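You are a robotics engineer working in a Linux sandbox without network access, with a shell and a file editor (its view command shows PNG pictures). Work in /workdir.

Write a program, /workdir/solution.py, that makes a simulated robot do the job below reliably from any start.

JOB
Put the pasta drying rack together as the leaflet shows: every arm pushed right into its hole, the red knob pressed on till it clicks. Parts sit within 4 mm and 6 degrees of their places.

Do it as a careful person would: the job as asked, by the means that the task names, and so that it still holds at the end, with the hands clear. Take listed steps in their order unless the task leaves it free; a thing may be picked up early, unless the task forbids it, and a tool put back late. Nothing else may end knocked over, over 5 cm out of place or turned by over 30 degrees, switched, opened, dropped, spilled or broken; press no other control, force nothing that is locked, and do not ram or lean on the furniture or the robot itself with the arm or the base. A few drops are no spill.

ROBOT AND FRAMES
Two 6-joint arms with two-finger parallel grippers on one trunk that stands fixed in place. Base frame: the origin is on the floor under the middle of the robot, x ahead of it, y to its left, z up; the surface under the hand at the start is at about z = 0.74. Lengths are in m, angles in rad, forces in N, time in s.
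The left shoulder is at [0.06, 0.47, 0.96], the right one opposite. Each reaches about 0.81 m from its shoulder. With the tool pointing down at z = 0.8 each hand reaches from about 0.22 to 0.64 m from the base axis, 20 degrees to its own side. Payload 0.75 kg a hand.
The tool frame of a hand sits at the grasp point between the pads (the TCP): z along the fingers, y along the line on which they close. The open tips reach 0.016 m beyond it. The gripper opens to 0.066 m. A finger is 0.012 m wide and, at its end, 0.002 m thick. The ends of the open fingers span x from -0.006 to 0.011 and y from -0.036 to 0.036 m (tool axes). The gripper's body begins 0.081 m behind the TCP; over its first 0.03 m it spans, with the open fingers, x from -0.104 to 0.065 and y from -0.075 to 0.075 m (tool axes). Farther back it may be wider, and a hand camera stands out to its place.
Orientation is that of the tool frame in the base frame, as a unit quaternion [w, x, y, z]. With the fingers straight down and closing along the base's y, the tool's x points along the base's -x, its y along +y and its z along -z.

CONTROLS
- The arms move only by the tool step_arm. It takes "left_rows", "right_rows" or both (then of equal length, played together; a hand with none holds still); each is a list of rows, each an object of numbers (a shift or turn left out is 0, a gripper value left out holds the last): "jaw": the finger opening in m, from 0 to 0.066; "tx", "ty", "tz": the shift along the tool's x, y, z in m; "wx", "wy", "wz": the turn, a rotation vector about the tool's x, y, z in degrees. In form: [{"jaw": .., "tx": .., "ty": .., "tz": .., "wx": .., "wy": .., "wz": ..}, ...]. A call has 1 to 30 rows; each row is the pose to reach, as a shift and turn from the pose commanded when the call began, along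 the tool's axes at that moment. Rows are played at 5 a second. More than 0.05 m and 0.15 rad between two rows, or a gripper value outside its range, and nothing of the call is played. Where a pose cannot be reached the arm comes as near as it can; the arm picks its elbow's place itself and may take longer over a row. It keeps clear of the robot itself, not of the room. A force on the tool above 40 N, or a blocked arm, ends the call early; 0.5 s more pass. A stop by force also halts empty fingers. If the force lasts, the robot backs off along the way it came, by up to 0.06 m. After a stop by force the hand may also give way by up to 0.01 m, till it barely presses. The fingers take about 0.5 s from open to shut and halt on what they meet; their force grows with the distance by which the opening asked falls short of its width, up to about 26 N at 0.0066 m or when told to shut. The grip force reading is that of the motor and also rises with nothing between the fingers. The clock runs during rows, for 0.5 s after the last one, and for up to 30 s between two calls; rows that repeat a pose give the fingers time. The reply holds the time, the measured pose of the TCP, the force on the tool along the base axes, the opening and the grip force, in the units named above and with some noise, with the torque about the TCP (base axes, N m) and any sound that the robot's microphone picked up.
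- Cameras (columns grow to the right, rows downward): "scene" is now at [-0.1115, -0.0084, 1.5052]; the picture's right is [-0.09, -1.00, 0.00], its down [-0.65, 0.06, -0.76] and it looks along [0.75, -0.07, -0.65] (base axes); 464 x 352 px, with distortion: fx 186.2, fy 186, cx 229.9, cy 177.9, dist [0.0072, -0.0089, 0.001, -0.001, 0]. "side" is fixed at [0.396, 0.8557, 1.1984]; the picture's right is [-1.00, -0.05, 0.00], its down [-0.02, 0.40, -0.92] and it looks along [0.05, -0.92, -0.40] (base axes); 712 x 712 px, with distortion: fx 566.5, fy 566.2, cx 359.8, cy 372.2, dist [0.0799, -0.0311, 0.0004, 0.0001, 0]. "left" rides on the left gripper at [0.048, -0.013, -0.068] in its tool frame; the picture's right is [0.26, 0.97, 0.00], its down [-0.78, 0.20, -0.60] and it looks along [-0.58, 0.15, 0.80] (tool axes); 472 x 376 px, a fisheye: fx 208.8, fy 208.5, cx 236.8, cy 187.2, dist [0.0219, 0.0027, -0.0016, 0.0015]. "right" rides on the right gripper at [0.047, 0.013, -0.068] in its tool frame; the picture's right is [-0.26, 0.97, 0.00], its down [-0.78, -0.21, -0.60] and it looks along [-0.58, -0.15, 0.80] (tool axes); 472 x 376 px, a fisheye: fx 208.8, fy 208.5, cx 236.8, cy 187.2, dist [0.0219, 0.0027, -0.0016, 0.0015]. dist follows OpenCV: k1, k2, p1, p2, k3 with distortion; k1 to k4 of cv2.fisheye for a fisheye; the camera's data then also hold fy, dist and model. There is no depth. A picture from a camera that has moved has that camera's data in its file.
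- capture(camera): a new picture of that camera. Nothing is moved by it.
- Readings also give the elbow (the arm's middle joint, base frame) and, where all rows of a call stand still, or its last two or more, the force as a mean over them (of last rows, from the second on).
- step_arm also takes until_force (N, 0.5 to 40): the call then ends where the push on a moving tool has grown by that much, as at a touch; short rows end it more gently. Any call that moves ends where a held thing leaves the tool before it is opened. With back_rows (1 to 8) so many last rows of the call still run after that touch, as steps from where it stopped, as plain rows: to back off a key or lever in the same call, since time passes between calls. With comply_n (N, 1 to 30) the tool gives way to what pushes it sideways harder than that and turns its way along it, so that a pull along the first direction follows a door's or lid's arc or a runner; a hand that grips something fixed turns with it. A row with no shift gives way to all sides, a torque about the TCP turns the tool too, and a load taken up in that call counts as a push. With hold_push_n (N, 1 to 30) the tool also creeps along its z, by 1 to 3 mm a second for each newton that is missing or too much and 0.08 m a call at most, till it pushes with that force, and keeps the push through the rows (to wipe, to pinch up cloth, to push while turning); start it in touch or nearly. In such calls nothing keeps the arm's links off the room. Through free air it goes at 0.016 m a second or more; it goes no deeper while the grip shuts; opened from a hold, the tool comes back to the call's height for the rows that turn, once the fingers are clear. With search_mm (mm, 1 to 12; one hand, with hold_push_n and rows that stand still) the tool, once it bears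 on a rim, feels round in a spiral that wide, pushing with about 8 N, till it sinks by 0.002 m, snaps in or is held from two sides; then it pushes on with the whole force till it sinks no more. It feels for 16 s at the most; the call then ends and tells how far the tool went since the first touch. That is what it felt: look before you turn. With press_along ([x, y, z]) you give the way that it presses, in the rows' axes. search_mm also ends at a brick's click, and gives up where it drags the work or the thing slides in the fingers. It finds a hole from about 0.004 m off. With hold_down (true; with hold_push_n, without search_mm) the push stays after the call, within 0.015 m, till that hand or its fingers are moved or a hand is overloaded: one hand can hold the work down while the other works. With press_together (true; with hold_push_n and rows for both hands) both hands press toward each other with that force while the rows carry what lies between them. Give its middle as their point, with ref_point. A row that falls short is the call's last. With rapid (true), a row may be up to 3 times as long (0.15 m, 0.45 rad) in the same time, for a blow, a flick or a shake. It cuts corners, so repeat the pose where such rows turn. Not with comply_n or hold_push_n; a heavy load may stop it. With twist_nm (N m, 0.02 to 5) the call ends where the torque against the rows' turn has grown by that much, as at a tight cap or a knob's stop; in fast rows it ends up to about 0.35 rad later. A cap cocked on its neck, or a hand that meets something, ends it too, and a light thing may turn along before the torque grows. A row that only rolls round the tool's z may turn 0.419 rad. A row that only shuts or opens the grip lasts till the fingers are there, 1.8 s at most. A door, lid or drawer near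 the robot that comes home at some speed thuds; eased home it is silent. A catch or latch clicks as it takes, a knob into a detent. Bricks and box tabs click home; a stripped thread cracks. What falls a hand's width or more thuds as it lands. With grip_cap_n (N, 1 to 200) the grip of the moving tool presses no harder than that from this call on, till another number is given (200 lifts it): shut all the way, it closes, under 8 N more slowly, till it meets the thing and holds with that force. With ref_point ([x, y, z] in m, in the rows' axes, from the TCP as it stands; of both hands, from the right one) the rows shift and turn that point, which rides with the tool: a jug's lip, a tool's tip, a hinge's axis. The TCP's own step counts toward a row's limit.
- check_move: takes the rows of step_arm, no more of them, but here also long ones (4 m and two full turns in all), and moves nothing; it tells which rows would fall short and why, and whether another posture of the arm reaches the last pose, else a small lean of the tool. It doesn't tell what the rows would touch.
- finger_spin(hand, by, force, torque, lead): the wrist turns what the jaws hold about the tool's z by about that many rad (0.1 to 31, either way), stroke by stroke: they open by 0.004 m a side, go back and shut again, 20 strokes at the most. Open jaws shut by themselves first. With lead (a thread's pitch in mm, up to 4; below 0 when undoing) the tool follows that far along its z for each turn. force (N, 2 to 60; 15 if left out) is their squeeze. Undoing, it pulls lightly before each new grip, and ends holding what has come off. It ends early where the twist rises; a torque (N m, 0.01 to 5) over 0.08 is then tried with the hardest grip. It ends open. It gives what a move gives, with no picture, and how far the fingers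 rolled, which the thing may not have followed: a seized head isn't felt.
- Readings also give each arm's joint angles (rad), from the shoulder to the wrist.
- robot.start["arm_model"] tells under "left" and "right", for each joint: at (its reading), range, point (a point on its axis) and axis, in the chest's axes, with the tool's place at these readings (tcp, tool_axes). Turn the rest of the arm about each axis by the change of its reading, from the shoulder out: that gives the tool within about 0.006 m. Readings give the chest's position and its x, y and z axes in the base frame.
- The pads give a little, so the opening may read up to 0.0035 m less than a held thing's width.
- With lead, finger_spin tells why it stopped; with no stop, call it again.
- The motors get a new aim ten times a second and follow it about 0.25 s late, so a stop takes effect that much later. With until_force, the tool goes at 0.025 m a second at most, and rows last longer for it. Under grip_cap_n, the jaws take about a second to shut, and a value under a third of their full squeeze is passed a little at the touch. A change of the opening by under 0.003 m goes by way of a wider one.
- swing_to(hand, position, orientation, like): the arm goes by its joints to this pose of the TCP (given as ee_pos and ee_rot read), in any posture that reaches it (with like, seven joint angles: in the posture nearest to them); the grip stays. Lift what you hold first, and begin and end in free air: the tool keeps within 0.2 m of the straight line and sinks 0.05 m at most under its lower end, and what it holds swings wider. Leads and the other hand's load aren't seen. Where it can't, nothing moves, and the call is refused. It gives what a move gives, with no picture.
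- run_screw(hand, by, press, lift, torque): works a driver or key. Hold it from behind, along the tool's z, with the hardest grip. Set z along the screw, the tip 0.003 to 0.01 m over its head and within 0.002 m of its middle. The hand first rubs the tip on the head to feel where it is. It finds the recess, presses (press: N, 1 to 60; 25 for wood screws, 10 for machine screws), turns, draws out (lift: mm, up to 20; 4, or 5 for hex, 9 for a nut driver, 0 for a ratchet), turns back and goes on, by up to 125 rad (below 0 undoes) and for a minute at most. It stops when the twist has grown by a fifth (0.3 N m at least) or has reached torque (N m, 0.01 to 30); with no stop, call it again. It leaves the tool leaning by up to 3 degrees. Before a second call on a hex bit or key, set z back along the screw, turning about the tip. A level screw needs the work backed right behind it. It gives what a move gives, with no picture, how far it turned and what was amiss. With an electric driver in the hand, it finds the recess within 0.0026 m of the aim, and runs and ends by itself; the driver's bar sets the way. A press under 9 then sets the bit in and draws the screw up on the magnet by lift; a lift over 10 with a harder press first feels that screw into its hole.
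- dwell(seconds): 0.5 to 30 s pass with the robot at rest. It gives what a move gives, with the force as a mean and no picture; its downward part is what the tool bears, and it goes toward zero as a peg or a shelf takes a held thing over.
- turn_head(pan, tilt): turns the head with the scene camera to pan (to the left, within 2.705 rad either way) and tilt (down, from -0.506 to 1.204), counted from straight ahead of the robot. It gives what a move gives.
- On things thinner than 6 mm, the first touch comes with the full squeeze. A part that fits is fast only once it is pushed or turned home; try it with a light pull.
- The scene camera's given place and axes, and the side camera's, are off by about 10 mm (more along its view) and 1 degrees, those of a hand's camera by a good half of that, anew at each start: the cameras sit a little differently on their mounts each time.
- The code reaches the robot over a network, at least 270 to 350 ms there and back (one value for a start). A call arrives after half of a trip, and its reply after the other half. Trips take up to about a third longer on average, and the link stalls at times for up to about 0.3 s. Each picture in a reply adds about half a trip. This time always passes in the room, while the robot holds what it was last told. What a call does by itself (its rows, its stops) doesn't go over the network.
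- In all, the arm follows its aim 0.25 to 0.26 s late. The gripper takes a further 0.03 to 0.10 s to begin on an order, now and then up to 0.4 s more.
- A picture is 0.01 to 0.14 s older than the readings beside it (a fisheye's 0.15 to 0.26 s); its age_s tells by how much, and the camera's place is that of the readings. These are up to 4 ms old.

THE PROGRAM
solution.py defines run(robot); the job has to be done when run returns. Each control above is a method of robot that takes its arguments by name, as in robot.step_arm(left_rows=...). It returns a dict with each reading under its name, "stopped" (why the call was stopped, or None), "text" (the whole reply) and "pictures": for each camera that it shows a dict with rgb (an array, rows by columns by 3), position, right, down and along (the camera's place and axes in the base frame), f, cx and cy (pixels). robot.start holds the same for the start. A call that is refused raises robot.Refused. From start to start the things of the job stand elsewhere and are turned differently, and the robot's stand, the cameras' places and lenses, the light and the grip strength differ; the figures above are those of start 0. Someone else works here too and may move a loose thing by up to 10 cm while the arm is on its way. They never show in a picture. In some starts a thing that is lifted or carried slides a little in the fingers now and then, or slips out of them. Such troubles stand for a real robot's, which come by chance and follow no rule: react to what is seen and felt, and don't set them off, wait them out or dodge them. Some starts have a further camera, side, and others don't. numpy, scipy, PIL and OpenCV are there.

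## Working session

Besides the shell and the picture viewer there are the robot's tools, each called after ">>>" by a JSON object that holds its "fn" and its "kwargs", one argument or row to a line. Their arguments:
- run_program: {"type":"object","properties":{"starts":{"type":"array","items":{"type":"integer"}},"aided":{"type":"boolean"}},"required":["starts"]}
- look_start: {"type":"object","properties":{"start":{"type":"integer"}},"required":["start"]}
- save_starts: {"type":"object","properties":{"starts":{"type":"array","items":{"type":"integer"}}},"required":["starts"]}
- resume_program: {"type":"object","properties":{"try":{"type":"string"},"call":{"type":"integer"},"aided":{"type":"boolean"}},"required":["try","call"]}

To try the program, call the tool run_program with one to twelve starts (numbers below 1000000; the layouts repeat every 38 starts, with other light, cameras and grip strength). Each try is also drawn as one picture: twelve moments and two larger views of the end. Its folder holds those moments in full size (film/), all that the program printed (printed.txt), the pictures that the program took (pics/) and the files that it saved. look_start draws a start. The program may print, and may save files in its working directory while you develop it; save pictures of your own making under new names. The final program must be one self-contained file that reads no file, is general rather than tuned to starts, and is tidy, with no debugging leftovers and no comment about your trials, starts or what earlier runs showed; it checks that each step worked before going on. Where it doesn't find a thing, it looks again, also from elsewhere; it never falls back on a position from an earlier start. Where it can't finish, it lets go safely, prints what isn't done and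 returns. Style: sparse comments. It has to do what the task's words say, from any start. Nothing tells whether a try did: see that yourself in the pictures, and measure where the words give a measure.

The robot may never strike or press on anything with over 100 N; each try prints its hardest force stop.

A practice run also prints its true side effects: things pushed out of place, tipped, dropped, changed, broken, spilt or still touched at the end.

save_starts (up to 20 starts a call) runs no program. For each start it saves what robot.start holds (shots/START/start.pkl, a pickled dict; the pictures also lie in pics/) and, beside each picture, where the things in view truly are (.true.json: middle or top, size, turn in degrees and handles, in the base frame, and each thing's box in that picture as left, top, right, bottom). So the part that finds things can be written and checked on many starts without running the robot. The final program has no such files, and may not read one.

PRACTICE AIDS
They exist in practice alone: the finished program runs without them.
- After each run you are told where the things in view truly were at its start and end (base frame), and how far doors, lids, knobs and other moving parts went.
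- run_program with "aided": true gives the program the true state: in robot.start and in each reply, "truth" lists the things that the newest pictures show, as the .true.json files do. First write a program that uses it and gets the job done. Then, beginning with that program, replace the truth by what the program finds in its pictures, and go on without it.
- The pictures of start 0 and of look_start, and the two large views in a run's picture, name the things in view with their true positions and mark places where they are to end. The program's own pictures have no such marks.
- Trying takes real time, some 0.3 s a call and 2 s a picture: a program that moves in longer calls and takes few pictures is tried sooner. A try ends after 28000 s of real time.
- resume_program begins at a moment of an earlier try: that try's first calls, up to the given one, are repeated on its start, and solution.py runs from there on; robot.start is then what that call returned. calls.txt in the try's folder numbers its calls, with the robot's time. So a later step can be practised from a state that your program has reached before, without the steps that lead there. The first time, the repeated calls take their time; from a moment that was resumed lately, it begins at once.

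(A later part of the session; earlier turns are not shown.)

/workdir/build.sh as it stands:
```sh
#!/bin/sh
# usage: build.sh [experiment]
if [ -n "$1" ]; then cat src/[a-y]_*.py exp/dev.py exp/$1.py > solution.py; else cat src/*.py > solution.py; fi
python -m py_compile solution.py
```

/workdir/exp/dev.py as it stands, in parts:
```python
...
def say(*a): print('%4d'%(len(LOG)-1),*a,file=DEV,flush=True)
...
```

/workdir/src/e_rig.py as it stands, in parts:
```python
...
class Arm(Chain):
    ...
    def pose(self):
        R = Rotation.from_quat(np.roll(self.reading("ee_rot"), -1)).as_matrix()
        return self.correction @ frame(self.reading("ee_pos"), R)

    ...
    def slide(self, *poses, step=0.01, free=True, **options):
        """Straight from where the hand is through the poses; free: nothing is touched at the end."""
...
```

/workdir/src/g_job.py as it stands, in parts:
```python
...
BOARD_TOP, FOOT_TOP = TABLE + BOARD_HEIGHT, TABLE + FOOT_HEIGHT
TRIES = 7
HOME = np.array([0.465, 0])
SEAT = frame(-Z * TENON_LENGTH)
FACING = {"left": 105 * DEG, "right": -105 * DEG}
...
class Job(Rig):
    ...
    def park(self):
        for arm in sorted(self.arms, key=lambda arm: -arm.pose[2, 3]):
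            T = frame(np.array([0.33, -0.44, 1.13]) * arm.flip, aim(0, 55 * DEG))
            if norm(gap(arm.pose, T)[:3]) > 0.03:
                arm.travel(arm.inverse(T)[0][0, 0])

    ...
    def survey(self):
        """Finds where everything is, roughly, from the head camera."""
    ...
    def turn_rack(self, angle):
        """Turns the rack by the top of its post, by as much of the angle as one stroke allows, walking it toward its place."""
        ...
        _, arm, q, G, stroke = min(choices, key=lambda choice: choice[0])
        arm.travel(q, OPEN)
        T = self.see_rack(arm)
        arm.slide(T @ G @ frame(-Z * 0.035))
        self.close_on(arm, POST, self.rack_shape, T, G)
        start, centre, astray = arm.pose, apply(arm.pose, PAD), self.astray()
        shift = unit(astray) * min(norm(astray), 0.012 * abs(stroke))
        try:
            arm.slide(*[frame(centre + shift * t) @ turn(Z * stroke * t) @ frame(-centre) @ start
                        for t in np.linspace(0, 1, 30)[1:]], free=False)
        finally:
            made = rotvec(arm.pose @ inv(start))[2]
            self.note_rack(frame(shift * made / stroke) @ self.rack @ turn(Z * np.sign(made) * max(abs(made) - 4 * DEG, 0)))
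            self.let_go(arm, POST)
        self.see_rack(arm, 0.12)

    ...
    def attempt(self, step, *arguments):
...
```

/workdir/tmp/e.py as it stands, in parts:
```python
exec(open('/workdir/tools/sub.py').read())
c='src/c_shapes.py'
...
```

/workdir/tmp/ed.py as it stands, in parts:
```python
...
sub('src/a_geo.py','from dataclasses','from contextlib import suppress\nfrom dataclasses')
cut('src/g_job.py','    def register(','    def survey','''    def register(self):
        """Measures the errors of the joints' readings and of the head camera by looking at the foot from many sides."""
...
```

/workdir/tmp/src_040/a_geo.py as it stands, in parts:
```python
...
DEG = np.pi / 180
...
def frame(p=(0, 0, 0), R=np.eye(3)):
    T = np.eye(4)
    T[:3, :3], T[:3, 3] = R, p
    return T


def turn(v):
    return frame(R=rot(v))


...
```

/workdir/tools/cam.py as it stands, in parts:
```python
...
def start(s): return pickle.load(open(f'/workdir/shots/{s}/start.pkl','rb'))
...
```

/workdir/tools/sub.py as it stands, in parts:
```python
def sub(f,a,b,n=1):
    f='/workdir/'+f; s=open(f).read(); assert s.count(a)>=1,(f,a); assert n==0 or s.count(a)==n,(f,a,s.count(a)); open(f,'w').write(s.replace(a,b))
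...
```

```bash
cd /workdir; cat src/f_joint.py src/c_shapes.py src/c_tones.py
```

```text
# ---------------------------------------------------------------- fitting one part into another

@dataclass(eq=False)
class Part:
    name: str
    shape: object
    lead_shape: object  # what shows of it from the side while it is held
    sunk_shape: object  # and once it is in its hole
    balls: np.ndarray
    width: float
    jaw: float
    tip: np.ndarray  # the end that goes in first, with z pointing the way in
    depth: float
    slant: float  # how far askew it may enter
    slip: tuple  # how far it may shift and turn in the fingers, its axis being z and the jaws' line y


DOWN = turn(X * np.pi)
POST = Part("post", post_shape, post_shape, partial(post_shape, tenon=False), rod(Z * 0.02, Z * 0.228, 0.021),
            2 * POST_R, OPEN, DOWN, TENON_LENGTH, 1.8 * DEG, ([0.008, 0.001, 0.016], [0.02, 0.12, 0.04]))
DOWEL = Part("arm", dowel_shape, held_dowel_shape, partial(dowel_shape, span=(-DOWEL_HALF, 0.043)),
             rod(-Z * 0.069, Z * 0.069, 0.0065), 2 * DOWEL_R, 0.042, frame(Z * DOWEL_HALF), HOLE_DEPTH, 1.4 * DEG,
             ([0.002, 0.001, 0.01], [0.02, 0.05, 0.01]))
KNOB = Part("knob", knob_shape, knob_shape, partial(knob_shape, peg=False), np.array([[0, 0, 0.027, 0.0185], [0, 0, 0.005, 0.007]]),
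            0.035, OPEN, DOWN, PEG_LENGTH, 2.5 * DEG, ([0.005, 0.001, 0.005], [0.15, 0.15, 0.01]))
DITHER = np.array([[0, 0], [0, 0], [1, 0], [-1, 0], [0, 1], [0, -1]]) * 0.0015


def locate(view, shape, T, cov, what, wide=False):
    fit = view.search(shape, T, cov) if wide else view.follow(shape, T, cov)
    if fit.share < 0.45 + 0.015 * fit.surprise:
        raise Unseen(f"the {what} wasn't seen where it should be")
    return fit


def in_fingers(T, shift, angle):
    """Covariance of the pose T in the hand, in its own axes, for a part that shifts and turns between the pads."""
    A = adjoint(inv(T) @ frame(PAD, between(Z, T[:3, 2])))
    return A @ spread(shift, angle) @ A.T


def felt(arm, wide=True):
    """Looks how the held part sits in the fingers, where it may have slid or swung."""
    view = arm.look()
    guess, cov = view.tool @ arm.held, in_fingers(arm.held, *arm.part.slip)
    fit = locate(view, arm.part.shape, guess, cov if wide else cov / 3, "held " + arm.part.name, wide)
    arm.held = inv(view.tool) @ (fit.pose if arm.part is POST else respun(fit.pose, guess))
    return view, fit


class Joint:
    """A held part on its way into a hole of the site, with the other hand looking on from the side."""

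    def __init__(self, arm, watcher, shape, site, seen, hole):
        self.arm, self.watcher, self.part = arm, watcher, arm.part
        self.shape, self.seen, self.last, self.hole = shape, seen, seen, hole
        self.target, self.tip = site @ hole, arm.held @ arm.part.tip

    def offset(self):
        """The tip's pose in the hole's frame, by the arm's readings."""
        return inv(self.target) @ self.arm.pose @ self.tip

    def compare(self, view, site, part):
        """The tip's pose in the hole's frame as one picture shows it, and its covariance."""
        tip = part.pose @ self.part.tip
        offset = inv(site.pose @ self.hole) @ tip
        A, B, ray = adjoint(inv(tip) @ site.pose), adjoint(inv(self.part.tip)), np.r_[view.eye(tip), 0, 0, 0]
        cov = A @ inv(site.info) @ A.T + B @ inv(part.info) @ B.T + np.outer(ray, ray) * (0.003 * norm(ray) / self.part.width) ** 2
        return offset if self.part is POST else respun(offset, np.eye(4)), cov + spread(0.0003, 0.004)

    def covering(self, T):
        return [shell(placed(T, self.part.balls))] + list(finger_hulls(T @ inv(self.arm.held), self.arm.width))

    def side_view(self):
        """The watcher's picture, the site in it, and where the readings put the part."""
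        view = self.watcher.look()
        guess = self.seen @ self.hole @ self.offset() @ inv(self.part.tip)
        bare = view.without(self.covering(guess))
        try:
            site = locate(bare, self.shape, self.last, spread(0.003, 0.025), "hole")
        except Unseen:
            site = locate(bare, self.shape, self.last, spread(0.012, 0.05), "hole", True)
        self.last = site.pose
        return view, site, guess

    def own_view(self, view, part, offset, cov):
        guess, A = part.pose @ self.part.tip @ inv(offset) @ inv(self.hole), adjoint(self.hole)
        view, swing = view.without(self.covering(part.pose)[:1]), in_fingers(self.arm.held @ self.part.tip, 0, Y * 0.05)
        try:
            site = locate(view, self.shape, guess, A @ (cov + swing + spread(0.002, 0.02)) @ A.T, "hole")
        except Unseen:
            return []
        offset, cov = self.compare(view, site, part)
        return [(offset, cov + swing)]

    def measure(self, wide=False):
        """Corrects the tip's place from both hands' pictures; tells whether all that should show it did."""
        arm, before = self.arm, self.arm.held
        own = felt(arm, wide) if wide or self.part is not POST else None
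        if wide or self.part is KNOB:
            self.tip = arm.held @ inv(before) @ self.tip
        view, site, guess = self.side_view()
        cov = spread(*((0.008, 0.04) if wide else (0.003, 0.025)), self.part.tip[:3, 3])
        cov += in_fingers(arm.held, 0, Y * (0.1 if wide else 0.02))
        view = view if wide else view.without(self.covering(guess)[1:])
        part = locate(view, self.part.lead_shape, guess, cov, self.part.name, wide)
        estimates = [self.compare(view, site, part)]
        if self.part is not POST:
            estimates += self.own_view(*own, *estimates[0])
        self.seen, self.tip = site.pose, inv(arm.pose) @ self.target @ fuse(estimates)
        if self.part is DOWEL:
            # The hand's own camera can't tell how a dowel has swung between the pads.
            swing = rotvec(between(arm.held[:3, 2], arm.pose[:3, :3].T @ part.pose[:3, 2]))[1]
            arm.held = frame(PAD) @ turn(Y * swing) @ frame(-PAD) @ arm.held
        return len(estimates) > 1 or self.part is POST

    def progress(self):
        """Where the tip is in the hole's frame, and how far the hole has given way."""
        view, site, T = self.side_view()
        if self.part is not DOWEL:
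            cov = spread(0.003, 0.025, self.part.tip[:3, 3])
            T = locate(view.without(self.covering(T)[1:]), self.part.sunk_shape, T, cov, self.part.name).pose
        hole = site.pose @ self.hole
        return (inv(hole) @ T @ self.part.tip)[:3, 3], (inv(self.seen @ self.hole) @ hole)[2, 3]

    def stand_off(self, distance):
        """Brings the tip before the hole, coming from behind so that no joint has slack on the way in."""
        self.arm.slide(*[self.target @ frame(-Z * d) @ inv(self.tip) for d in (distance + 0.007, distance)])

    def creep(self, aside, advance):
        x = self.offset()[:3, 3]
        self.arm.nudge(self.target[:3, :3] @ np.r_[0.8 * (aside - x[:2]) * (x[2] < -0.001), advance])

    def push(self, distance):
        n = int(abs(distance) / 0.004) + 1
        self.arm.nudge(*np.outer(np.arange(1, n + 1) / n, self.target[:3, 2] * distance))

    def back_off(self, distance):
        if self.offset()[2, 3] > -distance:
            self.push(-distance - self.offset()[2, 3])

    def align(self):
        for k in range(6):
            self.stand_off(0.013)
            sure = self.measure()
            x = gap(frame(-Z * 0.013), self.offset())
            if norm(x[:3]) < 0.005 and norm(x[3:]) < self.part.slant * (1 + k / 4) and (sure or k > 2):
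                return
        raise Trouble(f"the {self.part.name} wouldn't line up")

    def try_hole(self, aside):
        self.align()
        for _ in range(7):
            x = self.offset()[:3, 3]
            if x[2] > -0.005 and norm(x[:2] - aside) < 0.0007:
                break
            self.creep(aside, np.clip(0.6 * (-0.003 - x[2]), -0.003, 0.004))
        for _ in range(3):
            self.creep(aside, 0.004)
        tip = self.progress()[0]
        if 0.0025 < tip[2] <= 0.006:
            self.push(0.005)
            tip = self.progress()[0]
        return tip[2] if norm(tip[:2]) < 0.007 else 0

    def enter(self):
        """Gets the tip a little way into the hole, and tells how far."""
        try:
            self.measure(wide=True)
            for aside in DITHER:
                depth = self.try_hole(aside)
                if depth > 0.006:
                    return depth
                self.back_off(0.008)
            raise Trouble(f"the {self.part.name} wouldn't go in")
        except Trouble:
            self.back_off(0.03)
            raise

    def drive(self, depth):
        """Pushes on until the part bottoms."""
        with suppress(Trouble):
            self.push(self.part.depth - depth + 0.002)
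            for _ in range(6):
                before, depth = depth, self.progress()[0][2]
                if depth > self.part.depth - 0.002 or depth < before + 0.0005:
                    break
                self.push(0.004)

    def stroke(self, depth):
        """Sends a dowel home with fingers that slide along it: held fast, it would wedge in the loose post."""
        self.arm.grip(0, 1)
        with suppress(Trouble):
            for _ in range(4):
                self.push(max(HOLE_DEPTH + 0.005 - depth, 0.006))
                (_, _, depth), give = self.progress()
                if depth > HOLE_DEPTH + 0.005 or give > 0.012 and depth > 0.015:
                    break
# ---------------------------------------------------------------- the parts
# Frames: foot at the socket's mouth, post at the tenon's end, knob at the peg's end (all z up);
# a dowel (one of the rack's arms) at its middle with z along it; a board at the middle of its top.

TABLE, BOARD_HEIGHT = 0.74, 0.012
FOOT_HALF, FOOT_HEIGHT, SOCKET_HALF = 0.08, 0.026, 0.0126
POST_R, POST_LENGTH, TENON_HALF, TENON_LENGTH = 0.02, 0.245, 0.011, 0.02
HOLE_DEPTH = 0.029
DOWEL_R, DOWEL_HALF = 0.006, 0.075
PEG_R, PEG_LENGTH = 0.0049, 0.0118
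KNOB_PROFILE = np.c_[[0, 12.9, 13.6, 17.5, 17.4, 15.3, 4.2, 0], [11.8, 11.8, 15, 22.9, 31.7, 35.7, 43, 43]] / 1000
PAD = np.array([0.0037, 0, 0.002])
QUARTERS = [turn(Z * k * np.pi / 2) for k in range(4)]
HOLES = [turn(Z * 135 * DEG * i) @ frame([POST_R, 0, 0.1049 + 0.01662 * i], aim(np.pi, 0)) for i in range(8)]
BORE = arc(0.006, 0.003, 0, np.pi, 16, 1)


def countersink():
    out, depth = BORE[:, 6:], np.zeros(len(BORE))
    for _ in range(8):
        P = out * (0.0084 - 0.8 * depth)[:, None] + np.outer(depth, Z)
        depth = POST_R - np.sqrt(POST_R ** 2 - P[:, 1] ** 2)
    return np.c_[P, unit(np.roll(P, -1, 0) - np.roll(P, 1, 0)), out * (out[:, :1] < 0)]


RIM = countersink()


def fingers_shape(width):
    E = []
    for side in ([1, 1, 1], [1, -1, 1]):
        tip = np.array([PAD[0], width / 2, 0.016])
        for a, b, bright in (([-4.2, 0, 0], [4.2, 0, 0], Z), ([-5.5, 0, -1.5], [-10.6, 0, -30], -X),
                             ([5.6, 0, -1.5], [12.5, 8.5, -30], X)):
            E.append(line((tip + np.array(a) / 1000) * side, (tip + np.array(b) / 1000) * side, 12, bright))
    return lambda eye: np.vstack(E)


def finger_hulls(tool, width):
    P = np.array([[-5.3, 0, 16], [5.3, 0, 16], [-5.3, 2, 16], [5.3, 2, 16], [-20, 2.5, -65], [22, 14, -37],
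                  [24, 28, -40], [-24, 28, -40], [20, 10, -70], [20, 28, -70]]) / 1000 + [PAD[0], width / 2, 0]
    P = np.array([a + (b - a) * t for a in P for b in P for t in (0, 0.25, 0.5)])
    rail = [[0.015, y, z] for y in (-0.015, 0.015) for z in (-0.073, -0.1)]
    return [apply(tool, points) for points in (P, P * [1, -1, 1], rail)]


def outline(half_x, half_y, r):
    E = []
    for k, Q in enumerate(QUARTERS):
        a, b = (half_y, half_x) if k % 2 else (half_x, half_y)
        E += [moved(Q, line([a, r - b, 0], [a, b - r, 0], 10, X)),
              moved(Q @ frame([a - r, b - r, 0]), arc(r, 0, np.pi / 4, np.pi / 4, 4, 1))]
    return np.vstack(E)


def slab(eye, E, height):
    facing = (unit(eye - E[:, :3]) * E[:, 6:]).sum(1)
    low, crease = E[facing > 0.1], E[facing > 0.3]
    low[:, 2] -= height
    crease[:, 6:] *= -1
    return np.vstack([E[facing < -0.05], low, crease])


FOOT_OUTLINE = outline(FOOT_HALF, FOOT_HALF, 0.0203)
SOCKET = np.vstack([moved(Q, line([SOCKET_HALF, -0.01, 0], [SOCKET_HALF, 0.01, 0], 6, X)) for Q in QUARTERS])


def foot_shape(eye):
    E = slab(eye, FOOT_OUTLINE, FOOT_HEIGHT - 0.002)
    return np.vstack([E, SOCKET[unit(eye - SOCKET[:, :3])[:, 2] * 0.4 < np.abs((unit(eye) * SOCKET[:, 6:]).sum(1))]])


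def plain_post_shape(eye):
    near = heading(eye)
    E = [flanks(eye, POST_R, TENON_LENGTH + 0.004, POST_LENGTH - 0.003, 30), arc(POST_R, TENON_LENGTH, near, 1.2, 12)]
    if eye[2] > POST_LENGTH + 0.01:
        E += [arc(POST_R - 0.0005, POST_LENGTH, near + np.pi, 1.2, 12), arc(0.005, POST_LENGTH, 0, np.pi, 8, 1)]
    else:
        E.append(arc(POST_R, POST_LENGTH - 0.0005, near, 1.2, 12))
    return np.vstack(E)


def post_shape(eye, first_open=0, tenon=True):
    E = [plain_post_shape(eye)]
    for H in HOLES[first_open:]:
        e = unit(apply(inv(H), eye))
        if e[2] < -0.35:
            bore = -e[2] - BORE[:, 6:] @ e > 0.15
            rim = (~bore | (np.abs(BORE[:, 6]) > 0.7)) & (RIM[:, 1] / POST_R * e[1] - e[2] > 0.15)
            E.append(moved(H, np.vstack([BORE[bore], RIM[rim]])))
    for Q in QUARTERS if tenon else ():
        e, h = Q[:3, :3].T @ eye, TENON_HALF
        seen = TENON_LENGTH - 0.002 - max(e[2] - TENON_LENGTH, 0) * 0.009 / (norm(e[:2]) - POST_R)
        if e[0] > 0.03 and seen > 0:
            E.append(moved(Q, line([h, -0.009, 0], [h, 0.009, 0], 6)))
        if (e[0] > h) != (e[1] > h) and seen > 0:
            E.append(moved(Q, line([h, h, 0.002], [h, h, 0.002 + seen], 5)))
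    return np.vstack(E)


def dowel_shape(eye, bright=0, span=(-DOWEL_HALF, DOWEL_HALF)):
    E = [flanks(eye, DOWEL_R, span[0] + 0.003, span[1] - 0.003, 18, bright)]
    for end in np.sign([z for z in span if abs(z) == DOWEL_HALF]):
        side = heading(eye) + (np.pi if eye[2] * end > DOWEL_HALF else 0)
        rim = arc(DOWEL_R - 0.0006, end * (DOWEL_HALF - 0.0003), side, 0.9, 9)
        rim[:, 8] = end * bright
        E.append(rim)
    return np.vstack(E)


def held_dowel_shape(eye):
    return np.vstack([dowel_shape(eye, span=span) for span in ((0.032, DOWEL_HALF), (-DOWEL_HALF, -0.025))])


def rack_shape(eye, count):
    """The post in its foot, with the roots of the arms that are in."""
    E = [post_shape(eye, count, False)]
    for H in HOLES[:count]:
        root = moved(H, flanks(apply(inv(H), eye), DOWEL_R, -0.04, -0.004, 6))
        ray = unit(eye[:2] - root[:, :2])
        ahead = -(root[:, :2] * ray).sum(1)
        E.append(root[(ahead < 0) | (norm(root[:, :2] + ray * ahead[:, None], axis=1) > POST_R + 0.001)])
    return np.vstack(E)


def lathe(eye, profile):
    """Outline of a turned body whose profile is given as rows of radius and height."""
    (r, z), (dr, dz) = profile[:-1].T, np.diff(profile, axis=0).T
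    edge = np.arccos(np.clip((dz * r + dr * (eye[2] - z)) / (dz * norm(eye[:2]) + 1e-12), -1, 1))
    E = []
    for (k, t), s in itertools.product(enumerate(edge), (1, -1)):
        if 0 < t < np.pi:
            E.append(moved(turn(Z * (heading(eye) + s * t)), line(*np.insert(profile[k:k + 2], 1, 0, 1), 4)))
        if k and abs(t - edge[k - 1]) > 0.25:
            E.append(arc(*profile[k], heading(eye) + s * (t + edge[k - 1]) / 2, abs(t - edge[k - 1]) / 2, 4))
    return np.vstack(E)


def knob_shape(eye, peg=True):
    E = [lathe(eye, KNOB_PROFILE)]
    seen = PEG_LENGTH - max(eye[2] - PEG_LENGTH, 0) * 0.008 / max(norm(eye[:2]) - 0.013, 1e-3)
    if peg and seen > 0.003:
        E += [flanks(eye, PEG_R, 0.001, seen - 0.001, 5), arc(PEG_R - 0.0003, 0, heading(eye), 1, 5)]
    return np.vstack(E)


# ---------------------------------------------------------------- finding things from afar
# A stencil's rows are points of a thing with a weight: above 0 on it, below 0 just beside it.

CELL = 0.004
FIELD = np.stack(np.meshgrid(np.arange(0.12, 0.92, CELL), np.arange(-0.72, 0.72, CELL), 0, indexing="ij"), -1)[:, :, 0]

# Log brightness, red over green and green over blue, all against the table: mean, then spread.
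TONES = {"table": [[0, 0, 0], [0.18, 0.025, 0.035]], "wood": [[-0.15, 0.045, 0.075], [0.22, 0.03, 0.045]],
         "foot": [[-0.4, 0.26, 0.14], [0.25, 0.06, 0.08]], "board": [[-0.9, -0.01, -0.07], [0.25, 0.06, 0.1]],
         "knob": [[-0.8, 0.75, 0], [0.45, 0.22, 0.25]]}


def lattice(xs, ys, zs):
    return np.array(list(itertools.product(xs, ys, zs)), float)


def stencil(on, beside):
    return np.vstack([np.c_[P, np.full(len(P), sign / len(P))] for P, sign in ((on, 1), (beside, -1))])


def bar_stencil(r, z0, z1):
    along, off = np.linspace(z0 + r / 2, z1 - r / 2, 14), 1.25 * r + 0.007
    ends = lattice([0], [-r / 2, 0, r / 2], [z0 - off, z1 + off])
    return stencil(lattice([0], [-r / 3, r / 3], along), np.vstack([lattice([0], [-off, off], along), ends]))


FOOT_STENCIL = stencil(np.vstack([outline(h, h, 0.02)[::2, :3] for h in (0.072, 0.045)]), outline(0.095, 0.095, 0.035)[:, :3])
RUNGS = [frame([x, 0, 0.018], aim(np.pi / 2, 0)) for x in np.arange(-0.14, 0.036, 0.002)]
POST_STENCIL = bar_stencil(POST_R, TENON_LENGTH, POST_LENGTH)
DOWEL_STENCIL = bar_stencil(DOWEL_R, -DOWEL_HALF, DOWEL_HALF)
RUNG_STENCIL = stencil(*[lattice([0], off, [-0.03, -0.015, 0, 0.015, 0.03]) for off in ([-0.02, 0.02], [-0.002, 0.002])])
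BOARD_STENCIL = np.vstack([stencil(outline(0.143, 0.084, 0.01)[:, :3], outline(0.165, 0.105, 0.02)[:, :3]),
                           stencil(*[lattice(np.arange(0.05, 0.13, 0.015) * s, [-0.047, 0.047], [0.01]) for s in (1, -1)]) * [1, 1, 1, 0.25]])
KNOB_STENCIL = stencil(arc(0.012, 0.027, 0, np.pi, 8)[:, :3], arc(0.034, 0.027, 0, np.pi, 12)[:, :3])


class Overview:
    """A picture sorted by colour and laid out on level planes."""

    def __init__(self, view):
        self.view, self.planes = view, {}
        r, g, b = np.log(cv2.GaussianBlur(view.rgb, (0, 0), 0.6) + 8).transpose(2, 0, 1)
        light = (r + g + b) / 3
        tone = np.dstack([light, r - g + 0.18 * light, g - b + 0.15 * light])
        uv = view.project(FIELD[45:170:3, 55:-55:3] + Z * TABLE)
        self.tone = tone - np.median(view.sample(uv, tone)[view.sample(uv, view.free) > 0.99], 0)
        odds = {name: np.exp(-0.5 * (((self.tone - mean) / size) ** 2).sum(2)) for name, (mean, size) in TONES.items()}
        self.maps = {name: np.float32(p / (sum(odds.values()) + 0.005)) * view.free for name, p in odds.items()}

    def plane(self, name, z):
        if (name, z) not in self.planes:
            self.planes[name, z] = np.pad(self.view.sample(self.view.project(FIELD + Z * z), self.maps[name]), 80)
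        return self.planes[name, z]

    def rate(self, name, marks, T):
        return self.view.sample(self.view.project(apply(T, marks[:, :3])), self.maps[name]) @ marks[:, 3]

    def rungs(self, board):
        """The dowels that lie in the board's rests."""
        scores = np.array([self.rate("board", RUNG_STENCIL, board @ T) for T in RUNGS])
        return [board @ T for k, T in enumerate(RUNGS) if scores[k] > 0.25 and k - min(k, 15) + scores[k - min(k, 15):k + 16].argmax() == k]

    def scan(self, name, marks, stances, least, apart=0.1):
        """The best places, as score and pose, for a thing that rests in one of the stances."""
        scores = np.zeros((len(stances),) + FIELD.shape[:2], np.float32)
        for score, T in zip(scores, stances):
            for (x, y, z), weight in zip(apply(T, marks[:, :3]), marks[:, 3]):
                i, j = 80 + round(x / CELL), 80 + round(y / CELL)
                score += float(weight) * self.plane(name, round(z, 3))[i:i + len(score), j:j + score.shape[1]]
        best, found = scores.max(0), []
        while best.max() > least and len(found) < 4:
            i, j = np.unravel_index(best.argmax(), best.shape)
            found.append((best[i, j], frame(FIELD[i, j]) @ stances[scores[:, i, j].argmax()]))
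            best[norm(FIELD - FIELD[i, j], axis=2) < apart] = 0
        return found


def stances(z, span=0, step=1, R=np.eye(3)):
    return [frame(Z * z, rot(Z * a * DEG) @ R) for a in np.arange(0, span + step / 2, step)]
```

```bash
cd /workdir; cat src/b_vis.py exp/dev.py exp/short.py src/z_run.py
```

```text
# ---------------------------------------------------------------- pictures and edge fitting
# A shape maps the eye's place in a thing's frame to its visible edge points.
# Each point is a row: place, tangent, and the way to the brighter side (zero if not known).

def line(a, b, n, bright=(0, 0, 0)):
    a, b = np.asarray(a, float), np.asarray(b, float)
    P = a + np.outer((np.arange(n) + 0.5) / n, b - a)
    return np.c_[P, np.tile(np.r_[unit(b - a), bright], (n, 1))]


def arc(r, z, middle, half, n, bright=0):
    t = middle + half * ((2 * np.arange(n) + 1) / n - 1)
    out = np.c_[np.cos(t), np.sin(t), 0 * t]
    return np.c_[r * out + z * Z, np.cross(Z, out), bright * out]


def flanks(eye, r, z0, z1, n, bright=0):
    half = np.arccos(min(r / norm(eye[:2]), 1))
    outs = [rot(Z * (heading(eye) + s * half)) @ X for s in (1, -1)]
    return np.vstack([line(r * o + z0 * Z, r * o + z1 * Z, n, bright * o) for o in outs])


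def moved(T, E):
    return np.c_[apply(T, E[:, :3]), E[:, 3:6] @ T[:3, :3].T, E[:, 6:] @ T[:3, :3].T]


def spread(shift, angle, pivot=(0, 0, 0)):
    """Covariance of a pose, in its own axes, that may shift and may turn about pivot."""
    A = np.eye(6)
    A[:3, 3:] = np.cross(np.asarray(pivot, float), np.eye(3)).T
    return A @ np.diag(np.r_[np.ones(3) * shift, np.ones(3) * angle] ** 2) @ A.T


@dataclass
class Fit:
    pose: np.ndarray
    info: np.ndarray
    share: float
    surprise: float
    score: float


def best_fit(fits):
    return max(fits, key=lambda fit: fit.score)


class View:
    def __init__(self, picture, pose=None):
        self.rgb = picture["rgb"].astype(np.float32)
        u, _, v = np.linalg.svd(np.c_[picture["right"], picture["down"], picture["along"]])
        self.pose = frame(picture["position"], u @ v) if pose is None else pose
        self.fisheye = picture["model"] == "fisheye"
        self.dist = [float(k) for k in picture["dist"]]
        self.focal = np.float32([picture["f"], picture["fy"]])
        self.centre = np.float32([picture["cx"], picture["cy"]])
        rows, cols = np.indices(self.rgb.shape[:2])
        self.free = np.ones(rows.shape, np.float32)
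        if self.fisheye:
            self.free[np.hypot(cols - self.centre[0], rows - self.centre[1]) > 228] = 0
        self.level = np.percentile(self.rgb[self.free > 0].mean(1), 75) / 170
        self.maps = {}

    def lens(self, P):
        x, y, z, k = P[..., 0], P[..., 1], P[..., 2], self.dist
        if self.fisheye:
            r = np.sqrt(x * x + y * y) + 1e-9
            t = np.arctan2(r, z)
            s = np.minimum(t * t, 2.5)
            g = t * (1 + s * (k[0] + s * (k[1] + s * (k[2] + s * k[3])))) / r
            u, v = x * g, y * g
        else:
            x, y = x / np.maximum(z, 1e-3), y / np.maximum(z, 1e-3)
            s = np.minimum(x * x + y * y, 2.5)
            g = 1 + s * (k[0] + s * (k[1] + s * k[4]))
            u = x * g + 2 * k[2] * x * y + k[3] * (s + 2 * x * x)
            v = y * g + 2 * k[3] * x * y + k[2] * (s + 2 * y * y)
        return np.stack([u, v], -1) * self.focal + self.centre

    def project(self, P):
        return self.lens(apply(inv(self.pose), P))

    def eye(self, T):
        return apply(inv(T), self.pose[:3, 3])

    def sample(self, uv, image=None):
        image = self.rgb if image is None else image
        flat = uv.reshape(-1, 2).astype(np.float32)
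        grid = np.resize(flat, (len(flat) // 1024 + 1, 1024, 2))
        out = cv2.remap(image, grid, None, cv2.INTER_LINEAR).reshape((-1,) + image.shape[2:])
        return out[:len(flat)].reshape(uv.shape[:-1] + image.shape[2:])

    def without(self, bodies):
        """The picture less what the convex bodies, each given by points, cover of it."""
        rest = copy.copy(self)
        rest.free, rest.maps = self.free.copy(), {}
        for P in bodies:
            hull = cv2.convexHull(np.clip(self.project(P), -2000, 2000).astype(np.int32))
            cv2.fillConvexPoly(rest.free, hull, 0)
            cv2.polylines(rest.free, [hull], True, 0, 5)
        return rest

    def doubt(self, T, shift=0.0, yaw=0.0):
        """How far from T a thing may show: the hand's own error, and its being shifted or turned on the table."""
        A = adjoint(inv(frame(R=T[:3, :3])))
        return spread(0.005, 0.04, self.eye(T)) + A @ spread([shift, shift, 0.2 * shift], [0, 0, yaw]) @ A.T

    def upright(self, T, height):
        """T without the hand's tilt, for a thing known to stand upright at this height."""
        eye, R = self.pose[:3, 3], between(T[:3, 2], Z)
        return frame(np.r_[(eye + R @ (T[:3, 3] - eye))[:2], height], R @ T[:3, :3])

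    def linearise(self, T, E):
        """Pixels of the edge points, their normals and polarity, and how they move with T."""
        M = inv(self.pose) @ T
        P = apply(M, E[:, :3])
        uv = self.lens(P)
        G = np.stack([self.lens(P + 1e-5 * M[:3, i]) - uv for i in range(3)], -1) / 1e-5
        normal = unit(np.einsum("nij,nj->ni", G, E[:, 3:6]))[:, ::-1] * [-1, 1]
        g = np.einsum("ni,nij->nj", normal, G)
        return uv, normal, np.sign((g * E[:, 6:]).sum(1)), np.c_[g, np.cross(E[:, :3], g)]

    def probe(self, uv, normal, polarity, reach):
        """Offset and weight of the likeliest edge along each normal."""
        s = np.arange(-reach - 1, reach + 1.01, 0.5)
        at = uv[:, None] + s[:, None] * normal[:, None]
        along = (normal[:, ::-1] * [-1, 1])[:, None]
        profile = sum(self.sample(at + k * along) for k in (-1.2, 0, 1.2)) / 3
        step = (profile[:, 2:] - profile[:, :-2]) / self.level
        free = self.sample(at, self.free) > 0.99
        g = norm(step, axis=2) * (step.sum(2) * polarity[:, None] >= 0)
        peak = (g[:, 1:-1] >= g[:, 2:]) & (g[:, 1:-1] > g[:, :-2]) & free[:, :-4] & free[:, 4:]
        rank = peak * np.sqrt(g[:, 1:-1]) * np.exp(-(s[2:-2] / reach) ** 2)
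        n, i = np.arange(len(uv)), rank.argmax(1)
        a, b, c = g[n, i], g[n, i + 1], g[n, i + 2]
        weight = (rank.max(1) > 0) * np.clip((b - 2.5) / 8, 0, 1)
        offset = s[i + 2] + 0.25 * (a - c) / np.minimum(a - 2 * b + c, -1e-6)
        return np.where(weight > 0, offset, 0), weight, free[:, len(s) // 2 - 2:len(s) // 2 + 3].all(1)

    def refine(self, shape, T, cov, reaches=(5, 3, 2, 2), prior=None):
        prior, stiff = T if prior is None else prior, inv(cov) * 0.5
        for reach in reaches:
            uv, normal, polarity, J = self.linearise(T, shape(self.eye(T)))
            offset, weight, seen = self.probe(uv, normal, polarity, reach)
            pull, dx = stiff @ gap(T, prior), np.zeros(6)
            for width in reach * np.array([0.8, 0.5, 0.35, 0.3]):
                w = weight / (1 + ((J @ dx - offset) / width) ** 2) ** 2
                info = J.T @ (J * w[:, None]) + stiff
                dx = np.linalg.solve(info, J.T @ (w * offset) + pull)
            T = T @ twist(dx)
        hits = (np.sqrt(weight) * np.exp(-((J @ dx - offset) / 0.8) ** 2))[seen].sum()
        surprise = gap(prior, T) @ stiff @ gap(prior, T)
        return Fit(T, info, hits / max(seen.sum(), 0.3 * len(seen)), surprise, hits - 0.3 * seen.sum() - surprise)

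    def edge_maps(self, slack):
        """Edge strength within slack pixels, for 16 directions with a polarity and 16 without."""
        if slack not in self.maps:
            soft = cv2.GaussianBlur(self.rgb, (0, 0), 0.8) / (8 * self.level)
            gx, gy = cv2.Sobel(soft, -1, 1, 0), cv2.Sobel(soft, -1, 0, 1)
            steps = [gx * float(np.cos(a)) + gy * float(np.sin(a)) for a in np.arange(8) * np.pi / 8]
            sizes = [np.sqrt(cv2.transform(s * s, np.ones((1, 3)))) for s in steps]
            free = cv2.erode(self.free, np.ones((3, 3)))
            plain = [np.maximum(sizes[k] - sizes[k - 4], 0) * free for k in range(8)]
            plain = [m / (m + 6) for m in plain]
            signed = [plain[k % 8] * ((cv2.transform(steps[k % 8], np.ones((1, 3))) > 0) == (k < 8)) for k in range(16)]
            disc = cv2.getStructuringElement(cv2.MORPH_ELLIPSE, (2 * slack + 1,) * 2)
            maps = [cv2.GaussianBlur(cv2.dilate(m, disc), (0, 0), 0.5 + 0.5 * slack) for m in signed + plain]
            maps = [(m - 0.5 * cv2.blur(m, (41, 41)) - 0.1) * free for m in maps]
            self.maps[slack] = np.pad(np.stack(maps + maps[16:]), ((0, 0), (1, 1), (1, 1)))
        return self.maps[slack]

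    def rate(self, T, E, x, slack):
        """How well the edges E match at each of the poses T @ twist(x)."""
        M, maps = inv(self.pose) @ T, self.edge_maps(slack)
        R = np.float32(M[:3, :3] @ rot(x[:, 3:])).transpose(0, 2, 1)
        t = np.float32(apply(M, x[:, :3]))[:, None]
        uv = self.lens(np.float32(E[:, :3]) @ R + t)
        d = self.lens(np.float32(E[:, :3] + 1e-3 * E[:, 3:6]) @ R + t) - uv
        polarity = self.linearise(T, E)[2]
        way = np.rint(np.arctan2(d[..., 0], -d[..., 1]) * (8 / np.pi)).astype(np.int32)
        way = (way + 8 * (polarity < 0)) % 16 + 16 * (polarity == 0)
        col, row = (np.clip(uv[..., i] + 1.5, 0, maps.shape[2 - i] - 1).astype(np.int32) for i in (0, 1))
        return maps[way, row, col].mean(1)

    def search(self, shape, T, cov, count=12000):
        """The best fit of the shape anywhere within cov of T."""
        rng, root = np.random.default_rng(0), np.linalg.cholesky(cov)
        E = shape(self.eye(T))
        shown = self.sample(self.project(apply(T, E[:, :3])), np.ones_like(self.free)) > 0
        E = E[shown] if shown.sum() > 15 else E
        E = E[::len(E) // 60 + 1]
        J = self.linearise(T, E)[3] @ root
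        metric = J.T @ J / len(J)
        x = rng.standard_normal((count, 6)) * 1.3
        for slack, keep in ((5, 150), (5, 100), (3, 60), (3, 40), (2, 20), (1, 8)):
            x = x[np.argsort(0.003 * (x * x).sum(1) - self.rate(T, E, x @ root.T, slack))]
            best = []
            while len(x) and len(best) < keep:
                best.append(x[0])
                x = x[(((x - x[0]) @ metric) * (x - x[0])).sum(1) > (slack + 1) ** 2]
            jitter = np.linalg.cholesky(inv(metric * 3 / slack ** 2 + np.eye(6) * 2))
            x = np.repeat(best, 3000 // len(best), 0)
            x = np.vstack([best, x + rng.standard_normal(x.shape) @ jitter.T])
        return best_fit(self.refine(shape, T @ twist(root @ b), cov, (4, 3, 2, 2), T) for b in best)

    def whirl(self, shape, T):
        """The best fit of a post that stands about at T but may face any way."""
        cov = spread(0.003, [0.02, 0.02, 0.15], Z * 0.2)
        return best_fit(self.refine(shape, T @ turn(Z * a), cov) for a in np.arange(30) * 12 * DEG).pose, cov

    def follow(self, shape, T, cov):
        """As search, but quick where the thing shows close to T."""
        fit = self.refine(shape, T, cov, (6, 4, 3, 2, 2))
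        return fit if fit.share > 0.7 else best_fit([fit, self.search(shape, T, cov, 4000)])


import pickle,time,traceback,sys
np.set_printoptions(precision=4, suppress=True, linewidth=200)
class _Log:
    n=0; f=open('log.pkl','wb')
    def append(s,x): pickle.dump(x,s.f); s.f.flush(); s.n+=1
    def __len__(s): return s.n
SPENT={}; LOG=_Log(); NOTES=[]; DEV=open('dev.txt','w'); T0=time.time(); ROB=[None]; JOB=[None]
def say(*a): print('%4d'%(len(LOG)-1),*a,file=DEV,flush=True)
class Logged:
    def __init__(s,r):
        s._r=r; s.start=r.start; s.Refused=r.Refused; LOG.append(('start',{},r.start)); s.truth=r.start.get('truth') or []; ROB[0]=s; s.known={}; s.watch()
    def watch(s):
        for n in ('rack foot','rack post','top knob'):
            for t in s.thing(n):
                c=np.array(t['centre'])
                if n in s.known and norm(c-s.known[n])>0.02 and c[2]<0.88 and (n!='top knob' or c[2]<.78): say('MOVED',n,s.known[n],c,t['tilt'])
                s.known[n]=c
    def __getattr__(s,n):
        f=getattr(s._r,n)
        def g(**k):
            t0=time.time()
            try: o=f(**k); SPENT[n]=SPENT.get(n,0)+time.time()-t0
            except s.Refused as e: say("REFUSED",n,e); raise
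            LOG.append((n,k,o))
            if o.get('pictures') and 'truth' in o: s.truth=o['truth']; s.watch()
            ex=[l for l in o['text'].split('\n') if not l.startswith(('t:','left_','right_','chest','head','taken','left joints allow','right joints allow','every row','stops so far'))]
            if ex: say('NOTE',n,ex)
            return o
        return g
    def thing(s,n): return [t for t in s.truth if t['name']==n]
def mm(x): return (np.asarray(x)*np.repeat([1000,1/DEG],3)[:len(x)]).round(1)
def tr(n):
    return [(t['centre'],t['yaw'],t['tilt']) for t in ROB[0].thing(n) if n!='drying arm' or t['centre'][2]>.8]
def true_depths():
    r=ROB[0]; p=r.thing('rack post'); f=r.known.get('rack foot')
    if not p or f is None: return None
    c=np.array(p[0]['centre']); out={}
    for t in r.thing('drying arm'):
        d=np.array(t['centre'])
        if d[2]>.83:
            ax=c+(c-f)*[1,1,0]*(d[2]-c[2])/0.105; i=int(round((d[2]-0.8505)/0.01662)); out[i]=round(1000*(0.095-norm((d-ax)[:2])),1)
    return dict(sorted((k,float(v)) for k,v in out.items()))
def hook(cls,name,after=None,before=None):
    f=getattr(cls,name) if cls else globals()[name]
    def g(*a,**k):
        if before: before(*a,**k)
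        o=f(*a,**k)
        if after: after(o,*a,**k)
        return o
    setattr(cls,name,g) if cls else globals().__setitem__(name,g)
_vi=View.__init__
def _init(s,*a,**k): _vi(s,*a,**k); s.call=len(LOG)-1
View.__init__=_init
def keep(view,shape,fit,tag): NOTES.append(dict(call=view.call,tag=tag,share=fit.share,T=fit.pose,cam=view.pose,uv=np.float32(view.project(apply(fit.pose,shape(view.eye(fit.pose))[:,:3])))))
_loc=locate
def locate(view,shape,T,cov,what,wide=False):
    fit=view.search(shape,T,cov) if wide else view.follow(shape,T,cov)
    keep(view,shape,fit,what); NOTES[-1].update(prior=T,cov=cov,free=np.packbits(view.free>0.5))
    if wide or fit.share<0.6 or fit.surprise>6: say('   see',what,'%.2f %.0f'%(fit.share,fit.surprise),mm(gap(T,fit.pose)))
    class V:
        search=follow=staticmethod(lambda *a:fit)
    return _loc(V,shape,T,cov,what,wide)
hook(Joint,'compare',lambda o,s,v,a,b:say('     cmp %.2f %.2f'%(a.share,b.share),mm(gap(np.eye(4),o[0])),'sd',mm(np.sqrt(np.diag(o[1])))[:5],'read',mm(gap(np.eye(4),s.offset()))[:5]))
hook(Joint,'progress',lambda o,s:say('   progress',mm(np.array([o[0][2],o[1]])),mm(o[0][:2]),'%.0fN'%s.arm.reading('grasp_force'),true_depths() if s.part is DOWEL else tr({POST:'rack post',KNOB:'top knob'}[s.part]),[t[2] for t in tr('rack post')]))
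hook(Joint,'creep',lambda o,s,*a:say('      creep',mm(s.offset()[:3,3])))
hook(Job,'survey',lambda o,s:say('SURVEY t=%d real=%d'%(s.state['t'],time.time()-T0),'foot',s.foot[:2,3],tr('rack foot'),{p.name:len(v) for p,v in s.spots.items()},true_depths()))
hook(Job,'close_on',lambda o,s,arm,part,*a:say('  gripped',arm.side,part.name,arm.width,mm(gap(a[-1],inv(o)))))
hook(Job,'turn_rack',lambda o,s,a:say('  turned',s.rack[:2,3],'%.0f'%(heading(s.rack[:,0])/DEG),tr('rack post'),tr('rack foot')),lambda s,a:say('TURN %.0f'%(a/DEG),'%.0f'%(heading(s.rack[:,0])/DEG),tr('rack post')))
hook(Job,'register',lambda o,s:say('  errors',[(a.error/DEG).round(1) for a in s.arms],s.skew))
hook(Job,'work_place',lambda o,s:say('  place',o[:2],s.foot[:2,3]))
hook(Job,'see_foot',lambda o,s,*a:say('    foot',o[0][:2,3],'%.0f'%(heading(o[0][:,0])/DEG),tr('rack foot')))
_ls=least_squares
def least_squares(*a,**k):
    f=_ls(*a,**k); say('  misfit max %.1f rms %.2f'%(np.abs(f.fun).max(),np.sqrt((f.fun**2).mean()))); return f
def _g(o,s,arm,i): say('  gauge',i,'%.1f'%(1000*o[0]),true_depths())
hook(Job,'gauge',_g)
hook(Job,'put_back',lambda o,s,a:say('PUT BACK'))
hook(Job,'recover',None,lambda s,t:(say('TROUBLE',repr(sys.exc_info()[1]),[(f.name,f.lineno) for f in traceback.extract_tb(sys.exc_info()[2])][1:])))
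def _a(s,step,*a):
    JOB[0]=s; say('STEP',step.__name__,a)
    st={k:v for k,v in s.__dict__.items() if k in KEEP}; st['arms']=[{k:v for k,v in arm.__dict__.items() if k in('command','bias','error','mount','camera_fix')} for arm in s.arms]
    STATES[len(LOG)-1]=pickle.dumps((step.__name__,a,st))
STATES={}; KEEP=('skew','foot','rack','count','empty')
hook(Job,'attempt',None,_a)
def main(r): Job(r).assemble()
def run(robot):
    try: main(Logged(robot))
    except Exception: say(traceback.format_exc()); print('CRASH',repr(sys.exc_info()[1]))
    finally:
        say('END real=%d'%(time.time()-T0),{k:int(v) for k,v in SPENT.items()}); pickle.dump(NOTES,open('notes.pkl','wb')); pickle.dump(STATES,open('states.pkl','wb'))
def main(r):
    j=Job(r); j.attempt(j.prepare); j.attempt(j.register); j.attempt(j.draw_foot); j.attempt(j.set_post)
    for i in range(2): j.attempt(j.set_dowel,i)
def run(robot):
    Job(robot).assemble()
```

```bash
cd /workdir; cat tools/turns.py tools/turns2.py tools/sub.py tools/sm.py; cat tools/fake.py
```

```text
import glob,re,sys
for d in sorted(glob.glob('/workdir/runs/%s*'%sys.argv[1])):
    out=[]
    for l in open(d+'/dev.txt'):
        m=re.search(r'STEP set_dowel \((\d)',l)
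        if m: out.append('|')
        m=re.search(r'TURN (-?\d+) (-?\d+) \[\(\[(.*?), (.*?), .*?\], (.*?),',l)
        if m: a=float(m.group(1)); y0=float(m.group(5))
        m=re.search(r'gripped (\w)\w+ post (\S+)',l)
        if m: h=m.group(1)
        m=re.search(r'turned \[.*?\] (-?\d+) \[\(\[(.*?), (.*?), .*?\], (.*?),',l)
        if m: out.append('%s%.0f:%.0f'%(h,a,(float(m.group(4))-y0+180)%360-180)+(' (%.0f,%.0f)'%(1000*float(m.group(2)),1000*float(m.group(3))) if len(sys.argv)>2 else ''))
    print(d[-2:],' '.join(out))
exec(open('/workdir/tools/dv.py').read())
import re
for r in sys.argv[1:]:
    L=load(r); k=0
    for l in open('/workdir/runs/%s/dev.txt'%r):
        m=re.search(r'(\d+)\s+gripped (\w+) post',l)
        if not m: continue
        k+=1
        if k==1 or k>16: continue
        i=int(m.group(1)); h=m.group(2); j=i+1
        while len(L[j+1][1].get(h+'_rows',[]))>2: j+=1
        g=lambda o,nm:[t for t in o['truth'] if t['name']==nm][0]
        a,b=L[i][2],L[j][2]; A,B=tool(a,h),tool(b,h); C=commands(L,j)[h]; C0=commands(L,i)[h]
        pa,pb=g(a,'rack post'),g(b,'rack post')
        print(r[-2:],i,h[0],'hand %4.0f cmd %4.0f post %4.0f'%(rotvec(B@inv(A))[2]/DEG,rotvec(C@inv(A))[2]/DEG,wrap((pb['yaw']-pa['yaw'])*DEG)/DEG),'az %4.0f pitch %2.0f'%(heading(A[:3,2])/DEG,-np.arcsin(A[2,2])/DEG),
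          'z %.1f %.1f cmd-z %.1f %.1f'%(A[2,3]*1000-970,B[2,3]*1000-970,1000*(C0[2,3]-A[2,3]),1000*(C[2,3]-B[2,3])),'postz',pa['centre'][2],pb['centre'][2],'tilt',pa['tilt'],pb['tilt'],'w %.1f %.1f F %.0f'%(a[h+'_width']*1000,b[h+'_width']*1000,a[h+'_grasp_force']),'Fz %.0f %.0f'%(a[h+'_wrist_force'][2],b[h+'_wrist_force'][2]))
def sub(f,a,b,n=1):
    f='/workdir/'+f; s=open(f).read(); assert s.count(a)>=1,(f,a); assert n==0 or s.count(a)==n,(f,a,s.count(a)); open(f,'w').write(s.replace(a,b))
def cut(f,a,b,new):
    f='/workdir/'+f; s=open(f).read(); i=s.index(a); j=len(s) if b is None else s.index(b,i+1); open(f,'w').write(s[:i]+new+s[j:])
import sys,glob,re
pat=re.compile(sys.argv[2] if len(sys.argv)>2 else 'TROUBLE|NOTE|REFUSED|END|Error|MOVED top')
w=int(sys.argv[3]) if len(sys.argv)>3 else 200
for d in sorted(glob.glob(f'/workdir/runs/{sys.argv[1]}*'),key=lambda s:int(s.split('start')[-1])):
    print('==',d.split('/')[-1])
    for l in open(d+'/dev.txt'):
        if pat.search(l): print(re.sub(r' +',' ',l.rstrip().replace('[([','').replace(', 0)]','').replace('array','').replace('(the readings are from after the stop); the commanded pose is now the measured one',''))[:w])
exec(open('/workdir/tools/dv.py').read())
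def job_at(run,call):
    """Job with the state saved at the last STEP before call; pictures come from the log at call."""
    L=load(run); S=pickle.load(open(glob.glob(f'/workdir/runs/{run}/states.pkl')[0],'rb'))
    class R: start=[l[2] for l in L[:call+1] if 'left_ee_pos' in l[2]][-1]; Refused=Exception
    j=Job(R()); name,a,st=pickle.loads(S[max(k for k in S if k<=call)])
    for arm,d in zip(j.arms,st.pop('arms')): arm.__dict__.update(d)
    j.__dict__.update(st); j.park=lambda:None; j.picture=lambda c:L[call][2]['pictures'][c]; j.L=L
    return j
```

```bash
cd /workdir; python tools/turns.py runs/042 | tail -70; df -h /workdir | tail -1; du -sh runs
```

```text
/dev/vda        252G  9.1G   73G  12% /
6.9G	runs
```

```bash
cd /workdir; cp -r src tmp/src_042; cat > tmp/p.py <<'EOF'
exec(open('/workdir/tools/sub.py').read())
f='src/g_job.py'
sub(f,"""            arm.slide(*[frame(centre + shift * t) @ turn(Z * stroke * t) @ frame(-centre) @ start
                        for t in np.linspace(0, 1, 30)[1:]], free=False)
        finally:""","""            arm.slide(*[frame(centre + LIFT[0] * Z + shift * t) @ turn(Z * stroke * t) @ frame(-centre) @ start
                        for t in np.linspace(0, 1, 30)], free=False)
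            arm.slide(frame(Z * min(start[2, 3] - arm.pose[2, 3], 0)) @ arm.pose, free=False)
        finally:""")
sub(f,"TRIES = 7\n","TRIES = 7\nLIFT = [0.008]\n")
EOF
python tmp/p.py
cat > exp/turn.py <<'EOF'
def main(r):
    j=Job(r); j.attempt(j.prepare); j.attempt(j.register); j.attempt(j.draw_foot); j.attempt(j.set_post)
    j.survey()
    for k,(lift,a) in enumerate(((0,90),(.008,90),(0,-90),(.008,-90),(.004,90),(.004,-90),(0,90),(.008,90),(0,-90),(.008,-90))):
        LIFT[0]=lift; say('LIFT',lift)
        def f(): j.turn_rack(a*DEG); j.park()
        j.attempt(f)
EOF
./build.sh turn
```

```text
(no output)
```

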